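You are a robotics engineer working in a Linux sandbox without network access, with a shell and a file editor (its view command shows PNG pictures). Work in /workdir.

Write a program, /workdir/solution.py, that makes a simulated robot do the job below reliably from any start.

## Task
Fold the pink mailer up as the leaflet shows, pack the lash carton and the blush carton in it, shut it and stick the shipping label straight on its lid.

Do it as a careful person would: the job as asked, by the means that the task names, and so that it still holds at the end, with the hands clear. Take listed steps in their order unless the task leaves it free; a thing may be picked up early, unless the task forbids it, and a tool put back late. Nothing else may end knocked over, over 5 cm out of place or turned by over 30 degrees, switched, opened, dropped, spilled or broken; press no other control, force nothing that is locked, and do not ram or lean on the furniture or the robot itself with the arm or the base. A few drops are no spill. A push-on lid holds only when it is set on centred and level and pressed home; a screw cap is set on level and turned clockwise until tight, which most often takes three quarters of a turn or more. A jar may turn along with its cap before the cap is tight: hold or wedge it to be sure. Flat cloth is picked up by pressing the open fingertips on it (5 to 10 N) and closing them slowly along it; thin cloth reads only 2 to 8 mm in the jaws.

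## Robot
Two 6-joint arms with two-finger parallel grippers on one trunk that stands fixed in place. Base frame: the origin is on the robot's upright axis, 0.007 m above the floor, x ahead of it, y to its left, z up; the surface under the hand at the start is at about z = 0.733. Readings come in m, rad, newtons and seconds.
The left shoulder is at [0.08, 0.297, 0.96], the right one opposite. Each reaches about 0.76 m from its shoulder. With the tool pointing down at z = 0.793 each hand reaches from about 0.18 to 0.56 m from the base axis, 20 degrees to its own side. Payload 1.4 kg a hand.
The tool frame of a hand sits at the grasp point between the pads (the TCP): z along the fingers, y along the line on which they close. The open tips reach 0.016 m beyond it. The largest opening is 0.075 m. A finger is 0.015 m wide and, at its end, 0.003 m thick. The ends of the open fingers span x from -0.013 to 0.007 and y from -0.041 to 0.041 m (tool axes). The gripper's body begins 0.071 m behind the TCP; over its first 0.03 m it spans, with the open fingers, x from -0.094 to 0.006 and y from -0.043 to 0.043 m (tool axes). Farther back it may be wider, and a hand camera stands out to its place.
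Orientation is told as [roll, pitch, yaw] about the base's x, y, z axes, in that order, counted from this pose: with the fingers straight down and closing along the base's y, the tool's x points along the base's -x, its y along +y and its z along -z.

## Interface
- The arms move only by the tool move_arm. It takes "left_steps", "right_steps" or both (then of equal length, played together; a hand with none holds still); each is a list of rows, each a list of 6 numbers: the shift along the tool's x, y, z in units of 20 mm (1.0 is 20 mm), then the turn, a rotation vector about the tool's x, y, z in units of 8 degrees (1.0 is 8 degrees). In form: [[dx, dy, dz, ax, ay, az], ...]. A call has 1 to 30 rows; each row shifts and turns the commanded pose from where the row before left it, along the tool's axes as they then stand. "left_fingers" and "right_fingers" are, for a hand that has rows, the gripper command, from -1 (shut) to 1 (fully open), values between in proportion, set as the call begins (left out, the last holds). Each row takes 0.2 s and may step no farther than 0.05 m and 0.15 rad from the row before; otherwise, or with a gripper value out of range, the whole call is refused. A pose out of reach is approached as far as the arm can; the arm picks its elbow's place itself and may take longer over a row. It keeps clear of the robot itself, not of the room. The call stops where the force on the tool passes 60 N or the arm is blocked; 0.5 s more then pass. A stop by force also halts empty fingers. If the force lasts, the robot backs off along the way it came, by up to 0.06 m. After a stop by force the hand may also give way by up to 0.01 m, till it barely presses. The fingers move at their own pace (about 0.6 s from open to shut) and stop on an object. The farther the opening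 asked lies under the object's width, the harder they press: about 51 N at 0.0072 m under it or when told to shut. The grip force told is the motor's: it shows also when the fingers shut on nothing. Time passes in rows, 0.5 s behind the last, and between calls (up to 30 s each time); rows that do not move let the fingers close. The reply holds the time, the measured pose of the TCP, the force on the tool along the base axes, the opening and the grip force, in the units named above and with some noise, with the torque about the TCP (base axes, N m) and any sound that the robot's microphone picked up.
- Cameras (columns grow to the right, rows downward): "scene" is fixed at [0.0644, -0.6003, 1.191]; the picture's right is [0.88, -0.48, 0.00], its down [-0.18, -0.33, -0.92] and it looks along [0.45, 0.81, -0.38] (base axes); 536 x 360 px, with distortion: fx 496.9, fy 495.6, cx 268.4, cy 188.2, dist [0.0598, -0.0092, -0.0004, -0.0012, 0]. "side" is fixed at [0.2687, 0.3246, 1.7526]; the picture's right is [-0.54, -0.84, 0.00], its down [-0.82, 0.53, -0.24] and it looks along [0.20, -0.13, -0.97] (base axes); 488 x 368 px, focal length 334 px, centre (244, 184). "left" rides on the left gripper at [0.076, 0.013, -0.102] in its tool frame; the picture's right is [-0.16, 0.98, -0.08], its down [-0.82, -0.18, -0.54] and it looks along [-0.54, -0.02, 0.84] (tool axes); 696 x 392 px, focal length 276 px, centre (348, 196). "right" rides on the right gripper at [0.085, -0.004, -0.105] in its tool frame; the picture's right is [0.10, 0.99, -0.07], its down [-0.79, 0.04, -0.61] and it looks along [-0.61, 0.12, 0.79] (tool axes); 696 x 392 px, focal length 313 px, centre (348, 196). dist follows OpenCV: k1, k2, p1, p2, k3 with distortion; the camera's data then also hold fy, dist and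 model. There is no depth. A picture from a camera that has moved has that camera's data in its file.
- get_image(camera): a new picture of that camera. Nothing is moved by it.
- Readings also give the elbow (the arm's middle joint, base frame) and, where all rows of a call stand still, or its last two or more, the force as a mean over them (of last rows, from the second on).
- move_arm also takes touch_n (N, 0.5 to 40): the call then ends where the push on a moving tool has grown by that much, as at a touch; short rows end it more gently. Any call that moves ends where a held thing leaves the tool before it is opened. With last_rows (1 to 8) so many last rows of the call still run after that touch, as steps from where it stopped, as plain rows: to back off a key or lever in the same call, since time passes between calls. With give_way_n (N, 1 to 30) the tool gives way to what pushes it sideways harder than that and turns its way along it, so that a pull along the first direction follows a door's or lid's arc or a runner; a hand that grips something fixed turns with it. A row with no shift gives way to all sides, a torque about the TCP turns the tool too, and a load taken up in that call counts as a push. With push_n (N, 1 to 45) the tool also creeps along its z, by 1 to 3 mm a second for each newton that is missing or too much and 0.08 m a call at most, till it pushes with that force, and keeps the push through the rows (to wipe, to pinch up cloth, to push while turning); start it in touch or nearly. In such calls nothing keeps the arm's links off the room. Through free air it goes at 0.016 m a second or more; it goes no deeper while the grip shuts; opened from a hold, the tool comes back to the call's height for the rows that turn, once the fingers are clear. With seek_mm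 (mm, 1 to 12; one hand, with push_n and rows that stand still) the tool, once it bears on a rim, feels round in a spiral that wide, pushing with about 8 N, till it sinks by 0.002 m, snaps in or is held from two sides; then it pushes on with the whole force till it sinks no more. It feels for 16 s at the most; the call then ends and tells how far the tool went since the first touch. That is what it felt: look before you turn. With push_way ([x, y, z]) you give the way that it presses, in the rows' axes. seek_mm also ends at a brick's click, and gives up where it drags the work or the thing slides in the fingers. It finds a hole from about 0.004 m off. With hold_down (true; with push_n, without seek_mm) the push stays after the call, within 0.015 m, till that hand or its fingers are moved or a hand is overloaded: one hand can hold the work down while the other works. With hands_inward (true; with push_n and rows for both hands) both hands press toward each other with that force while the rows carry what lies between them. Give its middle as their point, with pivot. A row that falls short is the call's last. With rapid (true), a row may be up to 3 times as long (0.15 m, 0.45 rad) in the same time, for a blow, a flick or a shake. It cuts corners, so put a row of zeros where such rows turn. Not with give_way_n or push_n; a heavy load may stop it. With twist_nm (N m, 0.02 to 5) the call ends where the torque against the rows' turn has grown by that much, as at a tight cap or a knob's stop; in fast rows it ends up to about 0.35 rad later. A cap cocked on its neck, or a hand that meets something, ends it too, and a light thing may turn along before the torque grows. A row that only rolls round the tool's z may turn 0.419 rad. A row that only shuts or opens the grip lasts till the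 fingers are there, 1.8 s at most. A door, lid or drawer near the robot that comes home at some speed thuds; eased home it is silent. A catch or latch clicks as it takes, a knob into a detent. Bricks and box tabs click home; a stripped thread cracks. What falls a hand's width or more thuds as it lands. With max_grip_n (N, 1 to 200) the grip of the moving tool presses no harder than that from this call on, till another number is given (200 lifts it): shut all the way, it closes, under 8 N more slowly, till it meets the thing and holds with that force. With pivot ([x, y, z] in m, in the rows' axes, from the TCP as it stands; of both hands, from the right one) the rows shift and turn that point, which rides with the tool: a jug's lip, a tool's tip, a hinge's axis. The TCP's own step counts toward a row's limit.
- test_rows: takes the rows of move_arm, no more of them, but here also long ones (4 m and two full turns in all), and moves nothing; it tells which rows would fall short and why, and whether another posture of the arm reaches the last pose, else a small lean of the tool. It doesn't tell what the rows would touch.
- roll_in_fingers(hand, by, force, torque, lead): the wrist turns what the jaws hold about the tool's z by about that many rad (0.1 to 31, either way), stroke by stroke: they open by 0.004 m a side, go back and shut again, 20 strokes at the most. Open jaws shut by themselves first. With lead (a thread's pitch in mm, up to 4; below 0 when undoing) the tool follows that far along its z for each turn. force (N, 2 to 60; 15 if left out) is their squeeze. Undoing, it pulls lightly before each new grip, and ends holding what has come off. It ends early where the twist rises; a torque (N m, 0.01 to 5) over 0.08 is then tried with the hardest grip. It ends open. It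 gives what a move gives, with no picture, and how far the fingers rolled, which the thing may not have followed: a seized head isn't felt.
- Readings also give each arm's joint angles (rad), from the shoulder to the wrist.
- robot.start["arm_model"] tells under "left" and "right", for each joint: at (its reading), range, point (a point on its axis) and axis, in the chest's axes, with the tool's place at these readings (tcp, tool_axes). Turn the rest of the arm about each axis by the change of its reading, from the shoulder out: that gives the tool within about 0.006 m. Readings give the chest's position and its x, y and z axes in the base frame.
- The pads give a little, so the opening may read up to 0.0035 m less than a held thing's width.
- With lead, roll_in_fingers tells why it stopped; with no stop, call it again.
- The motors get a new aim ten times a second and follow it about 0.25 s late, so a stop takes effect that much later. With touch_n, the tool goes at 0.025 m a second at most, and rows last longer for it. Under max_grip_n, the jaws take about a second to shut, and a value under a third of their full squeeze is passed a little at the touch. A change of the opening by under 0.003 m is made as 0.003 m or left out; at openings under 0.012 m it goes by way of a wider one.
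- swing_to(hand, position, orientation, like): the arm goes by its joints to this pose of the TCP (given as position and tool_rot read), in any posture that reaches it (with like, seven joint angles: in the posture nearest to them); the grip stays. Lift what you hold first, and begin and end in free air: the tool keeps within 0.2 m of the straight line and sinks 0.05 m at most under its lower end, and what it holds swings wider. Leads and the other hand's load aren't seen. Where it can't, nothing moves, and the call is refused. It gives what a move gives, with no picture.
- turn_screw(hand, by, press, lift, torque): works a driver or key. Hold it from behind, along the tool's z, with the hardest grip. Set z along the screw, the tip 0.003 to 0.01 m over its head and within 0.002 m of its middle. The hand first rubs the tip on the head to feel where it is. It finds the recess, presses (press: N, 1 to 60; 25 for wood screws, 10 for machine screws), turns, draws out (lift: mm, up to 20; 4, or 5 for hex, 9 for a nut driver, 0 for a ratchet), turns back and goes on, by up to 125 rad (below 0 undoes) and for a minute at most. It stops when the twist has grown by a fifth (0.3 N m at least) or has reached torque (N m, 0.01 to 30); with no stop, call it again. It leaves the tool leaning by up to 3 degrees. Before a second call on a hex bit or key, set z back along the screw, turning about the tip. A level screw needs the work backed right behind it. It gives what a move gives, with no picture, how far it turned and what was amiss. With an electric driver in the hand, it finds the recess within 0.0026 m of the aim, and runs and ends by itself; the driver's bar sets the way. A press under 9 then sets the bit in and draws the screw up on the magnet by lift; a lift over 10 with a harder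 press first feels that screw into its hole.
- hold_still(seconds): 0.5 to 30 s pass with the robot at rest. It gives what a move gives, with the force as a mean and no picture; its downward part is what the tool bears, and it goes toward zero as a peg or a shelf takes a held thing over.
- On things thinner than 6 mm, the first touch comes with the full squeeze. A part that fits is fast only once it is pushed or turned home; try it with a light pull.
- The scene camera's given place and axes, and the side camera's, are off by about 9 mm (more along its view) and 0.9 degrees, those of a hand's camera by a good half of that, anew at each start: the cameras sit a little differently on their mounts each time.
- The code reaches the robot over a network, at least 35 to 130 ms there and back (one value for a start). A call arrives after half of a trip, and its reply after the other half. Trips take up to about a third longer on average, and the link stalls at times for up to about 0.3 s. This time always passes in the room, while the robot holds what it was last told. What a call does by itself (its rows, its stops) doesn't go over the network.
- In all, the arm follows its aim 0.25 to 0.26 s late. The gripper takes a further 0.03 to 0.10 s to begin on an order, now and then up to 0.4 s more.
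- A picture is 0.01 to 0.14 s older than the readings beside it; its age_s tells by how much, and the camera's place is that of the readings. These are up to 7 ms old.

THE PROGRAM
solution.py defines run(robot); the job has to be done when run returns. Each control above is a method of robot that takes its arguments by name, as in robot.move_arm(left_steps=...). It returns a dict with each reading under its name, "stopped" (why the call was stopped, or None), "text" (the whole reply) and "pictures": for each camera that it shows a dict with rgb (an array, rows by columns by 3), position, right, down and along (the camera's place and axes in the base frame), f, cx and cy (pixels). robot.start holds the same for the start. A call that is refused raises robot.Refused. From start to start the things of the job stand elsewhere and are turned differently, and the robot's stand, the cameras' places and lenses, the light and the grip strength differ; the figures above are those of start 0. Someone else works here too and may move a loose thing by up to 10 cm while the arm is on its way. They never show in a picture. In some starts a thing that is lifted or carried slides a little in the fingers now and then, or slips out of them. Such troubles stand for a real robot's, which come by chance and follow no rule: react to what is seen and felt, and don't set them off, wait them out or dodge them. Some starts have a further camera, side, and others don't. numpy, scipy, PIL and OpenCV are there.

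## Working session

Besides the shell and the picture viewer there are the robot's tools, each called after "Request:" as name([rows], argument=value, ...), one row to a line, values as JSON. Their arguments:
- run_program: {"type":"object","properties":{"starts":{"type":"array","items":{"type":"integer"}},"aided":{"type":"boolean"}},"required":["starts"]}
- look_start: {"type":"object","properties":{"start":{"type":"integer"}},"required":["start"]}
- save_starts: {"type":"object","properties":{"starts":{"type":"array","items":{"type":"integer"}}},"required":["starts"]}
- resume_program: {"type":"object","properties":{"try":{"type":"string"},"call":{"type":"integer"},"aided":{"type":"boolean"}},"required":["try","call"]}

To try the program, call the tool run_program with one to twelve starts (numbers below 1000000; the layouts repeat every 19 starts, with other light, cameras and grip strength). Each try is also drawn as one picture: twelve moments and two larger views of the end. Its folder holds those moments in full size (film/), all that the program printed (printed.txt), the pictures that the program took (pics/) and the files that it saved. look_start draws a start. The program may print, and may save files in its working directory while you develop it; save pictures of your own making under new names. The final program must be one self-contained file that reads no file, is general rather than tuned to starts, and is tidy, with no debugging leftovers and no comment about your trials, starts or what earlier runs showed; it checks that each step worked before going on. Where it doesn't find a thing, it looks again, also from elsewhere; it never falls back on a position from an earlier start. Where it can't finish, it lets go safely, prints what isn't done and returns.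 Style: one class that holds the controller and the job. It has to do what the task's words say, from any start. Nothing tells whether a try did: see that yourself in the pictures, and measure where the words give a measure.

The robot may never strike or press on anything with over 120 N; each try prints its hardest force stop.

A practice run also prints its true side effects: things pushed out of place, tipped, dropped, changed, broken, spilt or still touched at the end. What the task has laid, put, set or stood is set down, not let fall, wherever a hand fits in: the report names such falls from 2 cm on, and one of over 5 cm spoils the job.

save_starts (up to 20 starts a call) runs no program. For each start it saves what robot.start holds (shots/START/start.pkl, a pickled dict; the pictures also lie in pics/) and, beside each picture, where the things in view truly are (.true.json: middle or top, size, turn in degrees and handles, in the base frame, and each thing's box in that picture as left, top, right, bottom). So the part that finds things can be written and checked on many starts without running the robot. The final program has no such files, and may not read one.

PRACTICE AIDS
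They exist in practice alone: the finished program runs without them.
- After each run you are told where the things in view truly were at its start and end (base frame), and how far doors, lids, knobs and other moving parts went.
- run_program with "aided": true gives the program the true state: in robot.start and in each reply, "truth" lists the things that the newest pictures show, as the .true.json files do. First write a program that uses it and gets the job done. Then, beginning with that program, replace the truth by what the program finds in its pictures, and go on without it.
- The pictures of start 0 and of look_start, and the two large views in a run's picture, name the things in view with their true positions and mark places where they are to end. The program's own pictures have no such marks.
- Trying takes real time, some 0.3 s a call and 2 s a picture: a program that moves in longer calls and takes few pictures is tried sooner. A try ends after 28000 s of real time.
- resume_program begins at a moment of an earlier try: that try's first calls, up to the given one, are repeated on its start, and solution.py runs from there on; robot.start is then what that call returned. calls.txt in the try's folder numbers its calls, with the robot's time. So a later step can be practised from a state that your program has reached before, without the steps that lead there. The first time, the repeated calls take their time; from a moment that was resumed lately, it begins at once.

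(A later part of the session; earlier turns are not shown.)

```bash
cd /workdir && cat src/f_pack.py src/g_label.py dev/devlib.py dev/e10.py dev/chain.py
```

```text
    # ---------------------------------------------------------------- the cartons

    def on_carton(self, frame, grasp, up=0, press=0):
        """The path point for the left hand that has a carton in its jaws; grasp tells its lean and place along it."""
        return spot(frame, (grasp[1], 0, 8 + up), aimed(slant(grasp[0], 0), (-1, 0, 0)), (0, 0, -press))

    def choose_grasp(self, name):
        """The carton's frame, turned so that the fingers lean along its x, and the grasp that suits the arm best."""
        frame, size = self.cartons[name]
        other, other_size = self.cartons["blush" if name == "lash" else "lash"]

        def merit(option):
            turned, (lean, along), short = option
            fingers = np.c_[carry(turned, [(along, side * (size[1] / 2 + 15), 0) for side in (-1, 1)]), [8, 8]]
            return (min(self.ease("left", *(self.on_carton(*option[:2], up) for up in (0, 40))),
                        15 + block_gap(fingers, other, np.r_[other_size / 2, 20])) - abs(lean - 18) / 2 - short)

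        return max(((frame @ level_pose(0, 0, 0, yaw * DEG), (lean, 8 - short - 0.55 * (size[0] - size[1])), short)
                    for yaw in range(0, 360, 180 if name == "lash" else 90)
                    for lean in range(0, 49, 6) for short in (0, 16)), key=merit)[:2]

    def pick_carton(self, name):
        """Lifts a carton a little off the table; gives the grasp, or None if the jaws don't hold it."""
        size = self.find_carton(name)[1]
        frame, grasp = self.choose_grasp(name)
        self.move(fingers={"left": min(75, size[1] + 24)}, speed=200, left=[self.on_carton(frame, grasp, up) for up in (50, 25)])
        self.settle("left", within=2); status(self, f"over {grasp}", "left")
        self.move(speed=80, left=[self.on_carton(frame, grasp)])
        self.grip("left", 8); status(self, "grip", "left")
        if not self.holds(name):
            self.move(fingers={"left": 75}, left=[self.on_carton(frame, grasp)] * 3)
        self.move(left=[self.on_carton(frame, grasp, 32)]); status(self, "up", "left")
        return grasp if self.holds(name) else None

    def holds(self, name):
        return -9 < self.opening("left") - self.cartons[name][1][1] < 7

    def set_carton_down(self, name, frame, grasp, way):
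        """Carries the held carton along path points and sets it down at a frame; tells whether it stayed in the jaws."""
        for point in way:
            self.move(left=[point])
            if not self.holds(name):
                self.cartons[name] = (pose((*self.tip("left")[:2, 3], self.table)), self.cartons[name][1])
                return False
        self.move(speed=40, left=[self.on_carton(frame, grasp, 2), self.on_carton(frame, grasp, 0, 1)]); status(self, "down", "left")
        self.cartons[name] = (frame, self.cartons[name][1])
        self.move(fingers={"left": self.opening("left") + 10}, left=[self.on_carton(frame, grasp, up) for up in (0, 0, 0, 85)])
        return True

    def park_carton(self, name, grasp):
        """Sets the held carton down where it is out of the way and easy to take again."""
        size, here = self.cartons[name][1], self.tip("left")[:3, 3]

        def merit(frame):
            points = self.on_carton(frame, grasp), self.on_carton(frame, (18, grasp[1]))
            return min(self.room_for(name, frame, size), self.ease("left", *points)) - np.linalg.norm(frame[:3, 3] - here) / 100

        frame = max((level_pose(x, y, self.table, np.arctan2(y - 300, x - 60))
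                     for x in range(280, 620, 20) for y in range(240, 620, 20)), key=merit)
        return self.set_carton_down(name, frame, grasp, [self.on_carton(frame, grasp, 32)])

    def clear_room(self):
        """Moves the cartons that lie where the blank is going to be."""
        for _ in range(5):
            name = min(CARTONS, key=lambda key: self.room_for(key, *self.cartons[key]))
            if self.room_for(name, *self.cartons[name]) > -12:
                break
            grasp = self.pick_carton(name)
            if grasp:
                self.park_carton(name, grasp)

    def pack_carton(self, name, x, slide):
        """Lays a carton in the tray at x, coming in by slide farther left; tells whether it got there."""
        grasp = self.pick_carton(name)
        if grasp and grasp[0] > 24:
            self.park_carton(name, grasp)
        if not grasp or grasp[0] > 24:
            return False
        way = [self.on_carton(self.box @ pose((*place, CARD)), grasp, up) for *place, up in (
            (-220, -10, 40), (-170, -10, 78), (x - slide, 2, 78), (x - slide, 2, 6))]
        packed = self.set_carton_down(name, self.box @ pose((x, 2, CARD)), grasp, way)
        self.move(speed=200, left=[self.shifted("left", (0, 0, max(0, 95 - self.place_of("left")[2]))), way[1]])
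        return packed

    def lean_lid_back(self, hand):
        """Bends the open lid back, which makes room for the wrist over the tray."""
        def point(angle, push=0, gap=4):
            frame = folded({"back": 90, "lid": angle})["lid"]
            return self.near(hand, carry(frame, (-45, 205, CARD + gap)), (0.25, 0.55, -1), (-1, 0, 0), frame[:3, :3] @ [0, 0, -push])
        self.move(fingers={hand: 0}, speed=200, **{hand: [self.aside(hand), point(self.angles["lid"], gap=25)]})
        self.move(speed=100, **{hand: [point(a, 3.5) for a in (0, -20, -40, -50, -60, -60)]}); status(self, "back", hand)
        self.move(**{hand: [point(-20), point(0, gap=20), self.aside(hand)]}); status(self, "off", hand)

    # ---------------------------------------------------------------- the label

    def on_label(self, frame, dip, rake, back=0, up=0):
        """The path point at which the right hand has the label's near end between its jaws."""
        tilt = turn(0, -dip * DEG)
        return spot(frame, (0, -29.5 - back, up), aimed(tilt @ slant(90, 90 + rake), tilt @ slant(90, rake)))

    def on_top(self, x, y, up, press=0):
        return self.near("left", (x, y, LID_TOP + up), slant(25, 0), (-1, 0, 0), (0, 0, -press))

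    def take_label(self):
        """Pinches the label's free end and peels it off the feeder; gives its frame on the lid and the grasp's rake."""
        self.find_label()

        def merit(option):
            lid, dip, rake = option
            points = [self.on_label(self.label, dip, rake, 28), self.on_label(lid, 18, rake, 22, 4)]
            return min(self.ease("right", *points), 12) - (dip + abs(rake)) / 6

        lid, dip, rake = max(((self.box @ level_pose(0, 0, LID_TOP, yaw), dip, rake) for yaw in (0, np.pi)
                              for dip in (25, 35, 45, 55) for rake in range(-60, 61, 15)), key=merit)
        point = lambda *args: self.on_label(self.label, dip, rake, *args)
        self.move(fingers={"right": 26}, speed=200, right=[point(20, 75), point(30, 40), point(28)])
        self.settle("right"); status(self, f"before {dip} {rake} {merit((lid, dip, rake)):.0f}", "right")
        self.move(speed=60, right=[point()])
        self.settle("right", within=2)
        self.grip("right"); status(self, "grip", "right")
        self.move(speed=60, right=[point(10, 70)])
        return lid, rake

    def lay_label(self, lid, rake):
        """Lines the held label up over the lid by the left camera, lays it on and presses it down."""
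        point = lambda *args: self.on_label(lid, 18, rake, *args)
        self.move(fingers={"left": 75}, speed=120, right=[point(0, 70), point(-2, 40)],
                  left=[self.near("left", (-28, 12, 165), slant(8, 0), (-1, 0, 0))])
        self.settle("right"); status(self, "above", "right")
        self.look("left")
        self.move(fingers={"left": 0}, speed=50, right=[point(-2, 26), point(1, 14), point(3, 4)], left=[self.goal["left"]]); status(self, "down", "right")
        self.move(speed=100, left=[self.on_top(0, 15 * np.sign(lid[0, 1]), *step) for step in ((15,), (0,), (0, 8), (0, 8))]); status(self, "press", "left", "right")
        self.move(fingers={"right": 14}, speed=40, right=[point(3, 8)] * 3 + [point(24, 9)]); status(self, "out", "right")
        self.move(right=[point(22, 60), (self.box @ pose((110, 0, 0)) @ invert(self.box) @ point(22, 70)[0], SLACK)]); status(self, "away", "right")
        self.move(speed=100, left=[self.on_top(0, 15 * np.sign(lid[0, 1]), up) for up in (0, 12)] + [
            self.on_top(x, y, *step) for x, y in ((0, -10), (-14, -30), (20, -30), (20, 30), (-14, 30))
            for step in ((12,), (0,), (0, 6), (0, 6), (0,), (12,))]); status(self, "dabbed", "left")

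# ======================= development only =======================
import pickle, time, os, sys, traceback
np.set_printoptions(precision=1,suppress=True,linewidth=220)
_f=None; _p=print
def dprint(*a,**k):
    global _f
    if not os.path.basename(os.getcwd())[:3].isdigit(): return _p(*a,**k)
    if _f is None: _f=open('out.txt','w')
    _p(*a,**k,file=_f,flush=True)
class Rec:
    def __init__(s,robot):
        s.rep=None; s.opt={}; s.r=robot; s.start=robot.start; s.Refused=robot.Refused; s.log=[('start',{},robot.start,None)]; s.job=None; s.n=0; s.T={}; s.upd(robot.start)
    def upd(s,r):
        s.fresh={t['name']:t for t in r.get('truth') or []}; s.T.update(s.fresh)
    def __getattr__(s,name):
        def f(**k):
            r=getattr(s.r,name)(**k); s.n+=1; s.upd(r); q=dict(r); q['n']=s.n
            if q.get('pictures') and not s.rep: q['pictures']={c:{**p,'rgb':cv2.imencode('.png',p['rgb'])[1]} for c,p in q['pictures'].items()}
            s.log.append((name,k,q,pickle.dumps({a:getattr(s.job,a,None) for a in('aim','goal','box','angles')}) if s.job else None))
            e=[l for l in r['text'].split('\n') if l and not l.startswith(('left_','right_','chest','time','taken')) and 'joints allow' not in l]
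            if e and name!='test_rows': dprint('   !',s.n,r.get('time'),e)
            return r
        return f
    def save(s): pickle.dump(s.log,open('log.pkl','wb'))
TRUE_NAME={k:'pink mailer '+{'front':'front wall','back':'back wall','tuck':'tuck flap'}.get(k,k).replace('outer','outer wall').replace('inner','inner wall').replace('top','wall top').replace('wing','lid wing') for k in PANELS if k!='floor'}
def true_angles(T): return {k:T[n]['now'] for k,n in TRUE_NAME.items() if n in T}
BENT={}
def bent(j,h,g):
    a=np.linalg.norm(to_rotvec(g[:3,:3]))/DEG
    if a>2: BENT[h[0]]=max(BENT.get(h[0],0),round(a))
def snap(j,*a,**k):
    if j.robot.rep: j.robot.rep.snap(*a,**k)
def short(n): return ''.join(w[0] for w in n.split()[2:])
def true_box(T):
    m=T['pink mailer']; y=m['yaw']*DEG
    for n in('outer wall',):
        a,b=T.get('pink mailer right '+n),T.get('pink mailer left '+n)
        if a and b and 'pivot' in a: d=np.array(a['pivot'])-b['pivot']; y=np.arctan2(d[1],d[0])
    return level_pose(*(np.array(m['centre'])*1e3-[0,0,1.35]),y)
def status(j,tag='',*hands):
    R=j.robot; s=f'[{R.n} {j.reading["time"]}] {tag}'
    for h in hands: s+=f' {h[0]}{carry(invert(j.box),j.tip(h)[:3,3]).round()} F{(j.box[:3,:3].T@j.force(h)).round()} w{j.opening(h):.1f}'
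    if 'pink mailer' in R.fresh and j.box is not None:
        d=invert(j.box)@getattr(j,'gauge',BASE)@true_box(R.fresh); s+=f' box{d[:3,3].round()} {yaw_of(d)/DEG:.0f}'+(f' tilt{R.fresh["pink mailer"]["tilt"]}' if R.fresh["pink mailer"]["tilt"] else '')
    s+=' '+' '.join(f"{short(n)}={t['now']:.0f}" for n,t in sorted(R.fresh.items()) if 'now' in t and abs(t['now'])>2.5)
    if BENT: s+=f' BENT{BENT}'; BENT.clear()
    if R.rep: s+=' | '+' '.join(f'{k}:{f:.0f}'.replace(' ','_') for k,f in R.rep.touch.items() if f>.3); R.rep.touch={}
    dprint(s.replace('.  ',' ').replace('. ',' ').replace('.]',']').replace('  ',' '))
def keep(j,tag):
    d={k:v for k,v in j.__dict__.items() if k not in('robot',)}; d['reading']={k:v for k,v in d['reading'].items() if k!='pictures'}
    if j.robot.rep: return j.robot.opt.get('nokeep') or pickle.dump((j.robot.rep.state(),d),open(f'/workdir/st/{tag}.pkl','wb'))
    pickle.dump((j.robot.n,tag,d),open(f'state_{j.robot.n}_{tag}.pkl','wb')); dprint('== state',j.robot.n,tag)
def make_job(robot):
    """fresh job, or the kept state that matches a resumed moment"""
    import glob
    R=Rec(robot)
    if robot.start.get('time',1)==0: j=MailerJob(R); R.job=j; return j,None
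    st=robot.start; late=st['text'].startswith('taken')
    if late: st=robot.hold_still(seconds=.5)
    for f in sorted(glob.glob('/workdir/runs/*/state_*.pkl'),reverse=True):
        n,tag,d=pickle.load(open(f,'rb')); r=d['reading']
        if f.split('/')[-2].split('_')[1]==os.getcwd().split('_')[-1] and abs(r['time']-st['time'])<.25+3*late and all(np.abs(np.array(r[k])-st[k]).max()<.003 for k in('left_position','right_position')):
            j=MailerJob.__new__(MailerJob); j.__dict__.update(d); upgrade(j); j.robot=R; j.reading=st; R.job=j; R.n=n; dprint('resumed',f); return j,tag
    raise Exception('no state '+str({k:v for k,v in st.items() if k in ('time','left_position','right_position')}))
def rpy(r,p,y): return Rotation.from_euler('xyz',[r,p,y],degrees=True).as_matrix()@DOWN
def run(robot):
    j,tag=make_job(robot)
    try: experiment(j,tag)
    except Exception: dprint(' <'.join(f'{f.name}:{f.lineno}' for f in traceback.extract_tb(sys.exc_info()[2])[:0:-1]),repr(sys.exc_info()[1])[:150])
    finally: j.robot.save()
def replay(run):
    """job (from the run's or its parent's kept state) and its views"""
    import glob
    L=pickle.load(open(run+'/log.pkl','rb')); fs=sorted(glob.glob(run+'/state_*.pkl'),key=lambda f:int(f.split('state_')[1].split('_')[0]))
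    first=open(run+'/out.txt').readline()
    if first.startswith('resumed'): fs=[first.split()[1]]
    j=MailerJob.__new__(MailerJob); j.__dict__.update(pickle.load(open(fs[0],'rb'))[2]); V=[]; T={}
    for name,k,r,st in L:
        if 'left_position' in r: j.reading=r
        if st: j.__dict__.update(pickle.loads(st))
        fresh={t['name']:t for t in r.get('truth') or []}; T={**T,**fresh}
        if name=='get_image':
            c=k['camera']; v=dict(r['pictures'][c],name=c,n=r['n'],T=T,fresh=fresh,reading=j.reading,box=j.box,angles=getattr(j,'angles',None)); v['rgb']=cv2.imdecode(v['rgb'],1)
            if c in SIDE: v.update(joints=j.read_joints(c),eye=j.tool(c)@j.mount[c])
            else: v['eye']=j.fixed_eye[c]
            V.append(v)
    return j,V,L
def dirn(lean,az): return np.array([np.sin(lean*DEG)*np.cos(az*DEG),np.sin(lean*DEG)*np.sin(az*DEG),-np.cos(lean*DEG)])
def upgrade(j):
    if not hasattr(j,'load'): j.load={h:SLACK for h in SIDE}; j.goal={h:(g[0],SLACK) for h,g in j.goal.items()}
def contacts(j):
    import mujoco
    r=j.robot.rep; f=np.zeros(6); o=[]
    for i in range(r.d.ncon):
        mujoco.mj_contactForce(r.m,r.d,i,f); a,b=sorted(r.gn[x] for x in r.d.contact.geom[i])
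        if f[0]>.2 and a[1]!='.': o.append(f'{a}/{b}{carry(invert(j.box),r.d.contact.pos[i]*1e3).round()}{j.box[:3,:3].T@r.d.contact.frame[i].reshape(3,3).T@f[:3]}')
    dprint('      ',*o)
OPT={}
def O(k,v): return OPT.get(k,v)
def relocate(j):
    for c in ([*j.fixed_eye,*SIDE] if not j.robot.rep else ['scene']): j.look(c)
    j.look('side' if 'side' in j.fixed_eye else 'scene'); status(j,'seen'); j.box=j.gauge@true_box(j.robot.T); j.box[2,3]=j.table; j.angles.update(true_angles(j.robot.T))
def true_pose(j,n):
    t=j.robot.T[n]; return j.gauge@level_pose(*np.array(t['centre'])*1e3,t['yaw']*DEG)
def cartons(j,rel=True):
    j.look('side' if 'side' in j.fixed_eye else 'scene')
    for n in('lash carton','blush carton','shipping label'):
        F=(invert(j.gauge@true_box(j.robot.T)) if rel else BASE)@true_pose(j,n); dprint('   ',n,F[:3,3].round(),round(yaw_of(F)/DEG),j.robot.T[n]['tilt'],end='')
    dprint()
CORNER={1:(257,559,4),2:(385,634,-12),3:(213,540,9),6:(375,487,-11),8:(197,513,14),12:(463,549,-15),17:(404,635,-11),18:(397,494,-10)}
def fake(j):
    def fc(self,n):
        F=true_pose(self,n+' carton'); F[2,3]=self.table; self.look_from(left=self.pointing('left',F[:3,3],95)); self.cartons[n]=F,np.array(self.robot.T[n+' carton']['size'][:2])*1e3; return self.cartons[n]
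    MailerJob.find_carton=fc; MailerJob.find_label=lambda s:s.look_from(right=s.pointing('right',s.label[:3,3],80))
    if j.corner is None:
        j.label=true_pose(j,'shipping label'); j.middle=np.clip(j.box[1,3],-100,100); x,y,a=CORNER.get(int(j.robot.opt.get('n',9)),(200,680,0)); j.corner=level_pose(x,y,j.table,a*DEG)
        for n in CARTONS: F=true_pose(j,n+' carton'); F[2,3]=j.table; j.cartons[n]=F,np.array(j.robot.T[n+' carton']['size'][:2])*1e3
def steps(j):
    def plan():
        j.find_label(); j.plan_places(); dprint({k:v[:2,3].round().tolist() for k,v in j.places.items()},j.corner[:2,3]); j.clear_room(); cartons(j,False)
    yield 'room',plan
    yield 'placed',j.bring_blank
    def front():
        j.move(speed=250,**{h:[j.stand_by(h)] for h in SIDE}); j.bend_back_wall(j.places['walls'])
    yield 'ajar',front
    yield 'front',j.raise_front_wall
    yield 'back',j.raise_back_wall
    yield 'poseR',lambda:(j.carry_box('left',j.places['right']),j.bear_down('left',j.on_lid_corner('left',84,2,12.5)))
    yield 'crease',lambda:j.crease_front_wall('right')
    yield 'rears',lambda:(j.fold_ear('right','back'),j.fold_ear('right','front'),j.right_front_wall('right'))
    yield 'rside',lambda:(j.bear_down('left',j.on_lid_corner('left',86,3,12.5,1.5)),j.roll_side('right'))
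    def swap():
        j.grip('right')
        j.move(fingers={'left':30},left=[j.shifted('left',(0,0,0))]*2+[j.shifted('left',(-90,0,30)),j.near('left',(-260,-30,170),slant(25,20),slant(90,-110))]); status(j,'free','right')
        j.carry_box('right',j.places['left']); j.bear_down('right',j.near('right',(-95,2,10),(0,0.7,-1),push=(0,0,-12.5)))
    yield 'swap',swap
    yield 'lears',lambda:(j.fold_ear('left','back'),j.fold_ear('left','front'))
    yield 'lside',lambda:j.roll_side('left')
    yield 'tray',lambda:(j.leave_side('left'),j.leave_side('right'),j.move(**{h:[j.stand_by(h)] for h in SIDE}))
    yield 'ridges',lambda:[j.press_ridge(h) for h in SIDE]
    yield 'lean',lambda:(j.hold_front_wall('right'),j.lean_lid_back('left'),j.leave_front_wall('right'))
    yield 'lash',lambda:(j.move(right=[j.near('right',(-260,-80,150),slant(20,25),slant(90,-120))]),any(j.pack_carton('lash',25,0) for _ in range(4)),cartons(j))
    yield 'blush',lambda:(any(j.pack_carton('blush',-51,8) for _ in range(4)),cartons(j))
    yield 'wing1',lambda:(j.hold_front_wall('right'),j.raise_lid('left'),relocate(j),j.fold_wing('left'),j.leave_front_wall('right'))
    yield 'wing2',lambda:(j.hold_front_wall('left'),j.fold_wing('right'))
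    yield 'tuck',lambda:(j.fold_tuck('right'),j.leave_front_wall('left'))
    yield 'shut',lambda:(j.shut_lid('right'),j.move(speed=200,left=[j.shifted('left',(-40,10,0)),j.shifted('left',(-90,10,100)),j.stand_by('left')],right=[j.stand_by('right')]))
    yield 'label',lambda:(j.lay_label(*j.take_label()),j.move(speed=200,**{h:[j.stand_by(h)] for h in SIDE}),cartons(j))
def make_tray(j):
    j.move(speed=250,**{h:[j.stand_by(h)] for h in SIDE}); r=j.robot.rep
    for i,k in enumerate(r.names):
        if k not in('lid','tuck') and 'wing' not in k: r.d.qpos[r.q[i]]=np.pi/2; r.relax[i]=9
    r.play(.3); j.note(j.robot.hold_still(seconds=.5)); relocate(j); keep(j,'tray')
LOWB=[]
def experiment(j,tag):
    if j.robot.rep: fake(j)
    if tag is None:
        v=j.calibrate(); j.gauge=j.box@invert(true_box(j.robot.T)); j.look_round(v); keep(j,'cal'); tag='cal'
    if j.robot.opt.get('tray'): make_tray(j); tag='tray'
    todo=list(steps(j)); names=[t for t,_ in todo]
    for t,f in todo[names.index(tag)+1 if tag in names else 0:][:int(j.robot.opt.get('k',K))]:
        f(); t in ('front',) or relocate(j); keep(j,t)
        if j.robot.opt.get('low') and LOWB:
            B=np.array(LOWB); LOWB.clear(); dprint('LOW',t,*[(B[(B[:,:2]@d+B[:,3]).argmax()]).round() for d in unit([(1,-1),(1,0),(1,1),(.3,1)])])
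```

```bash
cd /workdir && sed -n '/== state 98/,$p' runs/088_start19/out.txt | grep -v "^\[.*\]  *box" | tr -s ' ' | cut -c1-200 | head -120
```

```text
== state 98 ajar
[100 103.3] V True l[-135 -84 37] F[-5 -4 3] w0.0 box[ 0 -0 0] 0 bw=23 lbe=24 lfe=42
[102 106.9] before l[-150 -90 21] F[ 3 -2 3] w30.1 box[ 0 -0 0] 0 bw=23 lbe=24 lfe=16
[103 107.8] in l[-127 -91 20] F[-4 0 1] w30.1 box[ 0 -0 0] 0 bw=23 lbe=24 lfe=17
[104 108.8] under l[-106 -89 27] F[-2 0 -1] w30.1 box[ 0 -0 0] 0 bw=23 lbe=24 lfe=38
[105 109.7] grip l[-114 -89 20] F[ 1 -3 7] w2.2 box[ 0 -0 0] 0 bw=22 lbe=24 lfe=41
[106 112.3] 50 l[-116 -61 36] F[ 1 -3 2] w2.2 box[-1 1 0] -0 bw=22 fw=53 lbe=24 lfe=41
[107 115.1] over l[-117 -62 37] F[-0 -1 3] w2.2 box[-0 -2 0] -2 bw=22 fw=52 lbe=24 lfe=40
[109 117.6] pinch r[ 49 -74 19] F[-1 -0 3] w2.6 box[-0 -2 0] -2 fw=52 lbe=24 lfe=40
[110 119.2] off l[-149 -55 68] F[ 0 2 -2] w26.2 box[-2 1 2] -1 tilt2 fw=48 lbe=24 lfe=23
== state 110 front
[111 122.1] by l[-156 161 43] F[ 4 -9 2] w71.7 box[-2 1 2] -1 tilt2 fw=47 lbe=24 BENT{'l': 9}
[112 123.5] in l[-78 166 41] F[ 1 -5 1] w71.7 box[-1 2 3] -1 tilt2 bw=22 fw=46 lbe=24 BENT{'l': 8}
[113 125.3] swung l[-89 151 95] F[-2 7 -3] w27.2 r[ 45 -65 30] F[ 0 -0 0] w2.2 box[-2 9 18] -3 tilt4 bw=36 fw=52 lbe=24 llw=8
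[114 126.5] swung l[-98 113 153] F[-1 1 -1] w8.6 r[ 42 -53 41] F[ 3 -3 1] w2.2 box[-6 9 44] -2 tilt24 bw=36 fw=90 lbe=24 llw=14
[115 127.7] swung l[-101 53 209] F[-1 5 -1] w8.6 r[ 42 -54 50] F[-0 -0 -0] w2.2 box[-8 -7 67] -0 tilt43 bw=36 fw=116 lbe=24 llw=10
[116 128.9] swung l[-98 -4 234] F[ 0 -0 -1] w8.6 r[ 44 -59 45] F[ 1 -0 -1] w2.2 box[ -9 -23 73] 2 tilt56 bw=38 fw=127 lbe=24 llw=7
[117 130.1] lid l[-99 -1 235] F[ 0 2 -1] w2.2 r[ 44 -60 44] F[-2 -0 0] w2.2 box[ -8 -25 73] 3 tilt57 bw=36 fw=129 lbe=24 llw=9
[118 131.8] down l[-101 57 122] F[ 2 -2 1] w2.2 r[ 52 -66 21] F[ 1 -3 4] w2.2 box[ -3 -10 6] 3 tilt4 bw=74 fw=90 lbe=24 llw=8 l=9
[120 134.8] deep l[-88 88 130] F[-1 -7 -1] w14.1 r[ 50 -64 23] F[-1 -1 5] w2.2 box[-1 -6 8] 1 tilt6 bw=63 fw=91 lbe=24 llw=5 l=5
[121 135.9] grip l[-85 85 121] F[-3 9 4] w2.2 r[ 51 -64 22] F[0 0 1] w2.2 box[-0 -3 2] -0 tilt1 bw=71 fw=81 lbe=24 l=9
[122 137.7] pre l[-85 19 121] F[-5 4 7] w2.2 r[ 53 -66 22] F[ 2 -2 8] w2.2 box[ 1 -3 2] -0 tilt1 bw=103 fw=74 lbe=24 lfe=16 l=10
[123 141.1] off r[201 -71 145] F[ 0 -0 -0] w20.2 box[ 1 -3 2] -0 tilt1 bw=103 fw=69 lbe=23 lfe=16 low=-4 lwt=3 l=9
[124 142.4] over l[-82 -45 90] F[-1 2 6] w2.6 box[ 5 -11 0] 3 bw=135 fw=69 lfe=16
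[126 150.4] back l[-77 76 132] F[ 1 -8 -1] w2.6 box[11 3 6] 1 tilt4 bw=78 lbe=9
[131 150.4] seen box[11 4 6] 1 tilt4 bw=78 lbe=9
== state 131 back
[133 154.2] hold l[-84 66 126] F[-1 1 8] w2.6 box[ 3 -0 2] 1 tilt1 bw=84 lbe=9 lfe=16 BENT{'l': 6}
[138 154.2] seen box[ 3 -0 2] 1 tilt1 bw=84 lbe=9 lfe=16
== state 138 poseR
[139 156.9] by r[ 45 -104 44] F[-2 1 2] w0.0 box[ 1 -0 2] -1 tilt1 bw=84 fw=68 lbe=9
[140 159.3] 10 r[ 50 -21 37] F[-4 -2 8] w0.0 box[2 6 1] 2 bw=89 fw=137 lbe=9 llw=-3 l=-4
[141 160.3] 18 r[ 48 -21 35] F[-2 -7 17] w0.0 box[2 7 0] 2 bw=91 fw=141 lbe=9 llw=-3 l=-7 rfe=-7
[142 161.3] 26 r[ 46 -21 34] F[ 1 -14 24] w0.0 box[2 7 0] 2 bw=93 fw=145 lbe=9 llw=-3 l=-9 rfe=-15
[143 167.9] held r[ 46 -14 23] F[-3 -8 21] w0.0 box[2 7 0] 2 bw=94 fw=162 lbe=9 llw=-3 l=-10 rfe=-74
[144 170.4] off r[ 48 -78 44] F[-5 4 0] w0.0 box[2 7 0] 2 bw=88 fw=93 lbe=9 llw=-4 rfe=-36
[150 171.6] seen box[2 7 0] 2 bw=88 fw=93 lbe=9 llw=-4 rfe=-36
== state 150 crease
[151 175.8] at r[136 85 35] F[-1 5 -1] w0.0 box[0 0 0] 0 bw=87 lbe=9 llw=-4 BENT{'r': 9}
[152 180.4] 90 r[96 21 35] F[ 1 -2 2] w0.0 box[-5 -9 0] -5 bw=85 lbe=9 rbe=100 rfe=-36
[153 182.2] 140 r[73 35 27] F[ 2 -2 1] w0.0 box[-4 -8 0] -4 bw=84 fw=93 lbe=9 rbe=172 rfe=-36
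[154 185.4] off r[128 32 45] F[-1 1 1] w0.0 box[-4 -8 0] -4 bw=84 lbe=9 rbe=90 rfe=-36
[156 191.2] at r[134 -94 18] F[ 9 -7 6] w0.0 box[-6 -5 0] -6 bw=86 lbe=9 rbe=90 rfe=-26
[157 193.9] 90 r[ 85 -31 22] F[ 6 -6 3] w0.0 box[-5 -6 0] -5 fw=89 lbe=9 l=3 rbe=90 rfe=9 rlw=-6
[158 195.7] 140 r[ 62 -52 13] F[-0 -1 -1] w0.0 box[-5 -8 0] -4 bw=80 fw=89 lbe=9 l=6 rbe=90 rfe=9
[159 197.7] off r[130 -31 26] F[-3 3 -2] w0.0 box[-4 -8 0] -3 bw=81 lbe=9 l=5 rbe=71 rfe=9
[162 203.4] upright r[ 72 -93 84] F[-4 2 -1] w0.0 box[-4 -8 0] -3 bw=84 fw=93 lbe=9 rbe=71 rfe=8
[167 203.4] seen box[-4 -8 0] -3 bw=84 fw=93 lbe=9 rbe=71 rfe=8
== state 167 rears
[168 205.5] hold l[-81 57 123] F[1 1 9] w2.2 box[ 9 -5 2] 1 tilt1 bw=86 fw=93 lbe=9 rbe=71 rfe=8
[169 208.9] lifted l[-78 62 185] F[ 0 -0 -2] w2.2 box[16 10 44] 1 tilt22 bw=68 lbe=9 rbe=71 rfe=8
[170 210.3] at r[219 1 2] F[ 4 -1 2] w0.0 box[ 5 12 38] 1 tilt24 bw=67 lbe=9 rbe=71 rfe=8
[171 212.0] hold l[-89 62 124] F[-2 3 7] w2.6 box[0 4 0] 1 bw=89 lbe=9 rbe=71 rfe=9 riw=5 row=3 rwt=5
[176 212.0] seen box[0 4 0] 1 bw=89 lbe=9 rbe=71 rfe=9 riw=5 row=3 rwt=5
[177 213.3] down r[195 -14 45] F[ 1 0 -2] w0.0 l[-88 60 124] F[-2 2 11] w2.2 box[-1 -4 2] -2 tilt2 bw=91 lbe=9 rbe=71 rfe=9 riw=15 row=4 rwt=34
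[178 214.9] up r[ 95 -15 108] F[ 5 -4 -1] w0.0 box[-3 -8 0] -4 bw=88 lbe=9 llw=3 rbe=71 rfe=9 rwt=35
[179 216.1] open r[118 -16 93] F[-4 5 -0] w64.0 box[-3 -8 0] -4 bw=88 lbe=9 llw=3 rbe=71 rfe=9 rwt=35
[180 217.0] 55 r[ 94 -22 73] F[ 1 -1 0] w64.0 box[-3 -8 0] -4 fw=80 lbe=9 llw=3 rbe=71 rfe=9 rwt=35
[181 218.2] 105 r[101 -17 37] F[-1 2 1] w57.9 box[-3 -8 0] -4 fw=80 lbe=9 llw=3 rbe=71 rfe=9 rwt=35
[182 219.2] 48 r[ 90 -24 13] F[-3 2 -0] w48.0 box[-3 -8 0] -4 bw=89 fw=80 lbe=9 rbe=71 rfe=9 rwt=35
[183 220.4] 38 r[ 91 -21 10] F[-2 0 4] w37.8 box[-3 -8 0] -4 bw=90 fw=80 lbe=9 rbe=72 rfe=9 rwt=35
[184 221.2] 29 r[ 88 -19 10] F[-4 1 3] w28.8 box[-3 -8 0] -4 bw=90 fw=80 lbe=9 rbe=80 rfe=9 rwt=35
[185 222.3] soft r[98 3 15] F[-1 -0 -1] w13.8 box[-3 -8 0] -4 bw=90 lbe=9 rbe=83 rfe=9 rwt=35
[186 224.4] pressed 14 r[93 -1 11] F[ 2 -3 16] w2.6 box[-2 -8 0] -4 bw=90 lbe=9 rbe=85 rfe=9 rwt=35
[188 225.9] pressed 22 r[92 -2 11] F[ 3 -4 27] w2.6 box[-2 -8 0] -4 bw=90 lbe=9 rbe=85 rfe=9 rwt=35
[190 227.3] pressed 30 r[93 -4 7] F[ 3 -4 32] w2.6 box[-2 -8 0] -4 bw=90 lbe=9 rbe=85 rfe=9 rwt=35
[197 228.9] seen box[-3 -8 0] -4 bw=90 lbe=9 rbe=85 rfe=9 rwt=35
== state 197 rside
[199 234.5] free r[98 13 10] F[ 2 -1 1] w2.2 box[-0 1 1] 0 bw=90 fw=80 rbe=85 rfe=9 rwt=35 BENT{'l': 5}
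[201 238.0] hold r[96 0 10] F[ 0 -2 15] w2.2 box[-4 4 0] -10 bw=90 fw=82 rbe=80 rfe=9 rwt=35
[206 238.0] seen box[-4 4 0] -10 bw=90 fw=82 rbe=80 rfe=9 rwt=35
== state 206 swap
[207 241.1] at l[-142 77 28] F[-3 6 -2] w0.0 box[0 0 0] -5 lbe=9 rbe=80 rfe=9 rwt=35 BENT{'l': 5}
[208 245.4] 90 l[-92 20 31] F[-1 2 1] w0.0 box[0 0 0] -5 lbe=97 lfe=-28 rbe=80 rfe=9 rwt=35
[209 247.2] 140 l[-67 34 31] F[-1 -2 1] w0.0 box[0 0 0] -5 bw=90 lbe=141 lfe=-28 rbe=80 rfe=9 rwt=35
[210 250.4] off l[-129 30 44] F[ 1 -2 0] w0.0 box[0 0 0] -5 lbe=72 lfe=-28 rbe=80 rfe=9 rwt=35
[212 256.1] at l[-157 -52 20] F[-7 -3 5] w0.0 box[0 0 0] -5 bw=90 lfe=-12 rbe=80 rfe=9 rwt=35
[213 258.5] 90 l[-95 -27 16] F[-1 -5 3] w0.0 box[0 0 0] -5 fw=85 lbe=72 lfe=101 rbe=80 rfe=9 rwt=35
[214 260.3] 140 l[-69 -37 14] F[-1 0 1] w0.0 box[0 0 0] -5 fw=83 lbe=72 lfe=166 rbe=80 rfe=9 rwt=35
[215 262.3] off l[-127 -32 29] F[ 0 2 -2] w0.0 box[0 0 0] -5 lbe=72 lfe=86 rbe=80 rfe=9 rwt=35
[221 263.4] seen box[0 0 0] -5 bw=90 lfe=86 rbe=80 rfe=9 rwt=35
== state 221 lears
[222 266.3] lifted r[103 10 55] F[ 0 -0 -0] w2.2 box[ 2 2 24] -0 tilt22 bw=68 fw=83 rbe=80 rfe=9 rwt=35
[223 267.7] at l[-216 2 6] F[ 3 -3 1] w0.0 box[ 7 3 25] -1 tilt20 bw=70 fw=83 rbe=81 rfe=9 rwt=35
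[224 269.4] hold r[105 13 9] F[ 2 -3 16] w2.2 box[7 3 0] -1 bw=90 fw=83 low=4 lwt=3 rbe=81 rfe=9 rwt=35
[229 269.4] seen box[7 3 0] -1 bw=90 fw=83 low=4 lwt=3 rbe=81 rfe=9 rwt=35
[230 270.7] down l[-199 -2 53] F[-6 3 -2] w0.0 r[98 11 9] F[ 4 -3 16] w2.2 box[0 0 0] -0 bw=90 lfe=86 liw=16 low=9 lwt=29 rbe=81 rfe=9 rwt=35
[231 272.3] up l[-95 -12 105] F[ 0 -2 -1] w0.0 box[-1 -1 0] 0 bw=90 lbe=72 lfe=86 rbe=81 rfe=9 rwt=35
[232 273.5] open l[-118 -13 100] F[ 1 -0 1] w63.7 box[-1 -1 0] 0 bw=90 lbe=72 lfe=86 rbe=81 rfe=9 rwt=35
[233 274.4] 55 l[-86 -22 81] F[-0 1 1] w63.7 box[-1 -1 0] 0 bw=90 lbe=72 lfe=86 rbe=81 rfe=9 rwt=35
[234 275.6] 105 l[-94 -23 48] F[-0 -1 1] w57.6 box[-1 -1 0] 0 fw=83 lbe=72 lfe=86 lwt=30 rbe=81 rfe=9 rwt=35
[235 277.1] 48 l[-82 -29 23] F[-1 -0 -0] w47.7 box[-1 -1 0] 0 fw=83 lbe=72 lfe=86 lwt=30 rbe=81 rfe=9 rwt=35
[236 278.3] 38 l[-83 -23 11] F[ 0 -0 1] w37.8 box[-1 -1 0] 0 fw=83 lbe=72 lfe=86 lwt=30 rbe=81 rfe=9 rwt=35
[237 279.6] 29 l[-86 -4 15] F[-0 -0 0] w28.8 box[-1 -1 0] 0 fw=83 lbe=72 lfe=86 lwt=30 rbe=81 rfe=9 rwt=35
[238 280.8] soft l[-95 4 19] F[ 1 1 -2] w10.6 box[-1 -1 0] 0 lbe=67 lfe=86 lwt=30 rbe=81 rfe=9 rwt=35
[239 282.4] pressed 14 l[-93 10 12] F[-1 -0 13] w1.9 box[-1 -1 0] 1 bw=90 lbe=67 lfe=90 lwt=30 rbe=81 rfe=9 rwt=35
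[241 283.9] pressed 22 l[-92 11 12] F[ 0 -0 18] w1.9 box[-1 -1 0] 1 bw=90 lbe=67 lfe=90 lwt=30 rbe=81 rfe=9 rwt=35
[243 285.3] pressed 30 l[-93 7 5] F[ 0 -3 24] w2.6 box[-1 -1 0] 1 bw=90 lbe=67 lfe=90 lwt=30 rbe=81 rfe=9 rwt=35
[250 287.0] seen box[-1 -1 0] 1 lbe=67 lfe=89 lwt=30 rbe=81 rfe=9 rwt=35
== state 250 lside
[251 289.4] off l[-97 -18 100] F[-1 1 -2] w40.0 box[0 0 0] -0 bw=90 lbe=56 lfe=86 rbe=81 rfe=9 rwt=35
[252 291.5] off r[96 -7 92] F[ 4 -1 -1] w39.7 box[-6 1 0] -0 fw=86 lbe=56 lfe=86 rbe=81 rfe=9 rwt=35
[258 293.3] seen box[-6 1 0] 0 lbe=56 lfe=86 lwt=30 rbe=81 rfe=9 rwt=35
== state 258 tray
[260 298.2] 6 l[-91 -15 54] F[-1 1 1] w0.0 box[ 0 -2 0] 1 bw=75 fw=90 lbe=56 lfe=86 lwt=30
[261 299.3] 15 l[-89 -17 52] F[ 0 -1 13] w0.0 box[ 1 -5 0] 3 bw=75 fw=92 lbe=56 lfe=86 lwt=30
[262 300.5] 25 l[-90 -17 52] F[ 0 -3 23] w0.0 box[ 1 -5 0] 3 bw=75 fw=92 lbe=56 lfe=86 lwt=30
[263 303.9] off box[ 1 -5 0] 3 lbe=56 lfe=86 lwt=30 rbe=81 rfe=9 rwt=35
[265 308.4] 6 r[100 -21 40] F[ 1 -1 -0] w0.0 box[ 1 -5 0] 3 bw=75 fw=92 lfe=86 lwt=30 rbe=81 rfe=9 rwt=35
[266 309.6] 15 r[110 -39 14] F[ 0 -0 1] w0.0 box[ 1 -5 0] 2 fw=75 lbe=56 lfe=86 lwt=30 rbe=81 rwt=35
[267 310.7] 25 r[113 -46 6] F[-2 1 11] w0.0 box[ 1 -5 0] 2 fw=67 lbe=56 lfe=86 lwt=30 rbe=81 rwt=35
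[268 314.1] off box[ 1 -5 0] 2 lbe=56 lfe=86 lwt=30 rbe=81 rwt=35
[273 314.1] seen box[ 1 -5 0] 2 lbe=56 lfe=86 lwt=30 rbe=81 rwt=35
== state 273 ridges
```

```bash
cd /workdir && sed -n '/== state 88/,/poseR/p' runs/088_start107/out.txt | tr -s ' ' | cut -c1-200 | head -40; grep -n "def raise_back_wall" -A32 dev/e_fold_v3.py | cut -c1-260
```

```text
== state 88 ajar
[90 101.0] V True l[-128 -82 43] F[-4 1 3] w0.0 box[ 1 -0 0] 0 bw=23 lbe=26 lfe=52
[92 104.8] before l[-150 -85 23] F[ 2 -1 3] w30.0 box[ 1 -0 0] 0 bw=23 lbe=26 lfe=22
[93 105.8] in l[-126 -85 24] F[-1 1 0] w30.0 box[ 1 -0 0] 0 bw=23 lbe=26 lfe=22
[94 107.0] under l[-106 -87 29] F[-3 1 1] w30.0 box[1 1 0] 1 bw=23 lbe=26 lfe=42
[95 108.0] grip l[-115 -86 20] F[ 1 -2 4] w2.3 box[2 2 0] 1 bw=22 lbe=26 lfe=42
[96 110.6] 50 l[-116 -58 36] F[ 0 -4 3] w2.0 box[1 3 0] 0 bw=22 fw=52 lbe=26 lfe=43
[97 113.5] over l[-116 -59 36] F[-1 -2 3] w2.0 box[2 2 0] -0 bw=22 fw=52 lbe=26 lfe=42
[99 116.1] pinch r[ 43 -71 23] F[-1 1 2] w2.3 box[2 2 0] -1 bw=22 fw=51 lbe=26 lfe=42
[100 117.7] off l[-147 -50 69] F[-0 4 -2] w26.1 box[2 4 1] -1 tilt1 bw=22 fw=48 lbe=26 lfe=25
== state 100 front
[101 120.8] by l[-154 161 46] F[ 0 -3 1] w71.9 box[2 4 1] -1 tilt1 fw=48 lbe=26 lfe=25 BENT{'l': 10}
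[102 122.4] in l[-76 166 44] F[ -1 -11 3] w71.9 box[2 5 1] -1 tilt1 bw=22 fw=47 lbe=26 BENT{'l': 9}
[103 124.1] swung l[-88 152 95] F[ 0 7 -3] w27.1 r[ 42 -65 34] F[ 1 0 -0] w2.3 box[ 3 10 16] -2 tilt5 bw=36 fw=52 lbe=26 llw=8 BENT{'l': 5}
[104 125.8] swung l[-95 114 156] F[-0 1 -2] w9.9 r[ 41 -57 41] F[ 1 -1 -0] w2.3 box[-1 4 38] -1 tilt25 bw=34 fw=91 lbe=26 llw=12
[105 127.1] swung l[-98 55 215] F[-3 9 -1] w9.9 r[ 41 -60 47] F[ 1 -2 -1] w2.3 box[ -1 -10 54] 0 tilt38 bw=40 fw=111 lbe=26 llw=9
[106 128.3] swung l[-96 -3 237] F[-1 7 1] w9.9 r[ 43 -62 43] F[-1 3 0] w2.0 box[ 1 -19 60] 0 tilt53 bw=42 fw=125 lbe=26 llw=7 l=3
[107 129.6] lid l[-97 2 238] F[-1 4 0] w2.0 r[ 45 -63 42] F[ 1 -0 1] w2.0 box[ 1 -24 60] 0 tilt55 bw=38 fw=128 lbe=26 llw=10
[108 131.4] down l[-96 63 134] F[-0 -3 6] w2.0 r[ 46 -62 32] F[1 1 3] w2.0 box[ 2 -6 2] 2 tilt1 bw=76 fw=85 lbe=26 llw=9 l=14
[110 134.5] deep l[-82 86 135] F[-1 -8 -1] w14.2 r[ 43 -61 30] F[ 1 -2 7] w2.0 box[ 2 -3 3] -1 tilt3 bw=69 fw=87 lbe=26 llw=5 l=5
[111 135.9] grip l[-81 87 131] F[-1 10 6] w2.3 r[ 44 -63 29] F[1 0 1] w2.0 box[ 2 -2 0] -1 bw=71 fw=81 lbe=26 l=10
[112 137.8] pre l[-81 24 132] F[-5 3 11] w2.3 r[ 45 -65 29] F[ 5 -3 11] w2.0 box[ 3 -2 0] 0 bw=95 fw=73 lbe=26 lfe=18 l=17
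[113 141.2] off r[200 -70 147] F[ 0 -5 -1] w20.1 box[ 3 -2 0] 0 bw=95 fw=68 lbe=26 lfe=18 l=17
[114 142.6] over l[-75 -23 114] F[1 2 7] w2.3 box[ 4 -5 3] -1 tilt2 bw=108 fw=67 lbe=26 lfe=18 llw=3 low=-7 lwt=5 l=34
[116 150.7] back l[-75 76 134] F[1 6 0] w2.3 box[ 10 -16 2] -0 tilt1 bw=64 lbe=22 l=16
[121 150.7] seen box[ 10 -16 2] -0 tilt1 bw=64 lbe=22 l=16
== state 121 back
[123 154.3] hold l[-80 77 127] F[-0 5 7] w2.3 box[ 5 -16 0] 1 bw=57 lbe=22 l=30
[128 154.3] seen box[ 5 -16 0] 1 bw=57 lbe=22 l=30
== state 128 poseR
113:    def raise_back_wall(self):
114-        """Swings the blank up by its lid, which creases the front wall; then takes the lid and creases the back wall."""
115-        lid = lambda *a, **k: self.on_lid("left", *a, **k)
116-        wall = lambda *a, **k: self.on_front_wall("right", *a, **k)
117-        low = lambda x, y, z: self.near("left", (x, y, z), slant(53, 12), pad=(0, 0, 36))
118-        self.move(fingers={"left": 72}, speed=200, right=[wall(angle, lift=z) for angle, z in ((45, 0), (42, 60), (48, 150))],
119-                  left=[self.shifted("left", (-20, 0, 40)), low(-200, 120, 70), low(-195, 105, 7)]); status(self, "by", "left"); snap(self, "b")
120-        self.move(speed=100, left=[low(-96, 116, 7)]); status(self, "in", "left"); snap(self, "b")
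121-        stages = ((55, 110, -6, 0, 1.0, -18, 27, 66), (66, 70, 8, 15, 1.2, -14, 27, 24), (78, 30, 28, 35, 1.4, -4, 27, 6), (80, 15, 50, 58, 1.4, 12, 22, 6),
122-                  (70, 15, 68, 76, 1.4, 22, 15, 6), (62, 15, 80, 90, 1.6, 30, 11, 6))
123-        pulls = [stage[4] * slant(180 + stage[3], 90) for stage in stages]
124-        for (front, lift, tilt, angle, _, dip, rake, gap), pull in zip(stages, pulls):
125-            self.move(fingers={"left": gap + 3}, left=[lid(angle, pull, 0, lift, tilt, dip, rake, gap)], right=[wall(front, -pull, lift=lift)]); status(self, "swung", "left", "right"); angle==58 and snap(self, "b",.8,(0,20,110))
126-        self.grip("left"); status(self, "lid", "left", "right")
127-        self.note(self.robot.hold_still(seconds=7)); status(self, "held", "left")
128-        depth = self.place_of("left")[0] + 96 + self.place_of("right")[0] + 45
129-        wing = lambda angle, pull, press, lift=0, tilt=0: lid(angle, (0, -pull, -press), depth, lift, tilt, 30, 11)
130-        self.move(left=[wing(90, 3, 1, 15, 78), wing(90, 3, 2, 15, 62)], right=[wall(66, (0, 3, 1), lift=15), wall(86, (0, 3, 2), lift=15)]); status(self, "crease", "left", "right")
131-        self.move(left=[wing(90, 3, 4, 12, 45), wing(90, 3, 4, 8, 22), wing(88, 2, 4)],
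132-                  right=[wall(angle, (0, pull, up), lift=z) for angle, pull, up, z in ((80, 3, 4, 12), (80, 3, 3, 8), (84, 1.5, -1, 0))]); status(self, "down", "left", "right"); snap(self, "l")
133-        self.move(left=[wing(84, 0.5, 7)], right=[wall(84)])
134-        self.move(fingers={"right": 30}, right=[wall(84, back=back) for back in (0, 0, 60)] + [self.stand_by("right")]); status(self, "off", "right")
135-        self.move(left=[wing(100, 1, 8), wing(115, 1, 7), wing(132, 0.5, 6)]); status(self, "over", "left"); snap(self, "f")
136-        self.note(self.robot.hold_still(seconds=5))
137-        self.move(left=[wing(120, 0, 3), wing(100, 0, 2), wing(80, 0, 1)]); status(self, "back", "left")
138-
139-    def on_lid_corner(self, hand, wall, lid=0, press=0, pull=0, back=0):
140-        along = slant(90, -45)
141-        return self.near(hand, (-74, 194, CARD / 2) - back * along, along, (0, -1, 0), (0, -pull, -press),
142-                         on=folded({"back": wall, "lid": lid})["lid"], at=(-25, 56, 120))
143-
144-    def hold_lid(self, hand):
145-        self.move(fingers={hand: 30}, **{hand: [self.shifted(hand, (0, 0, 0))] * 2})
```

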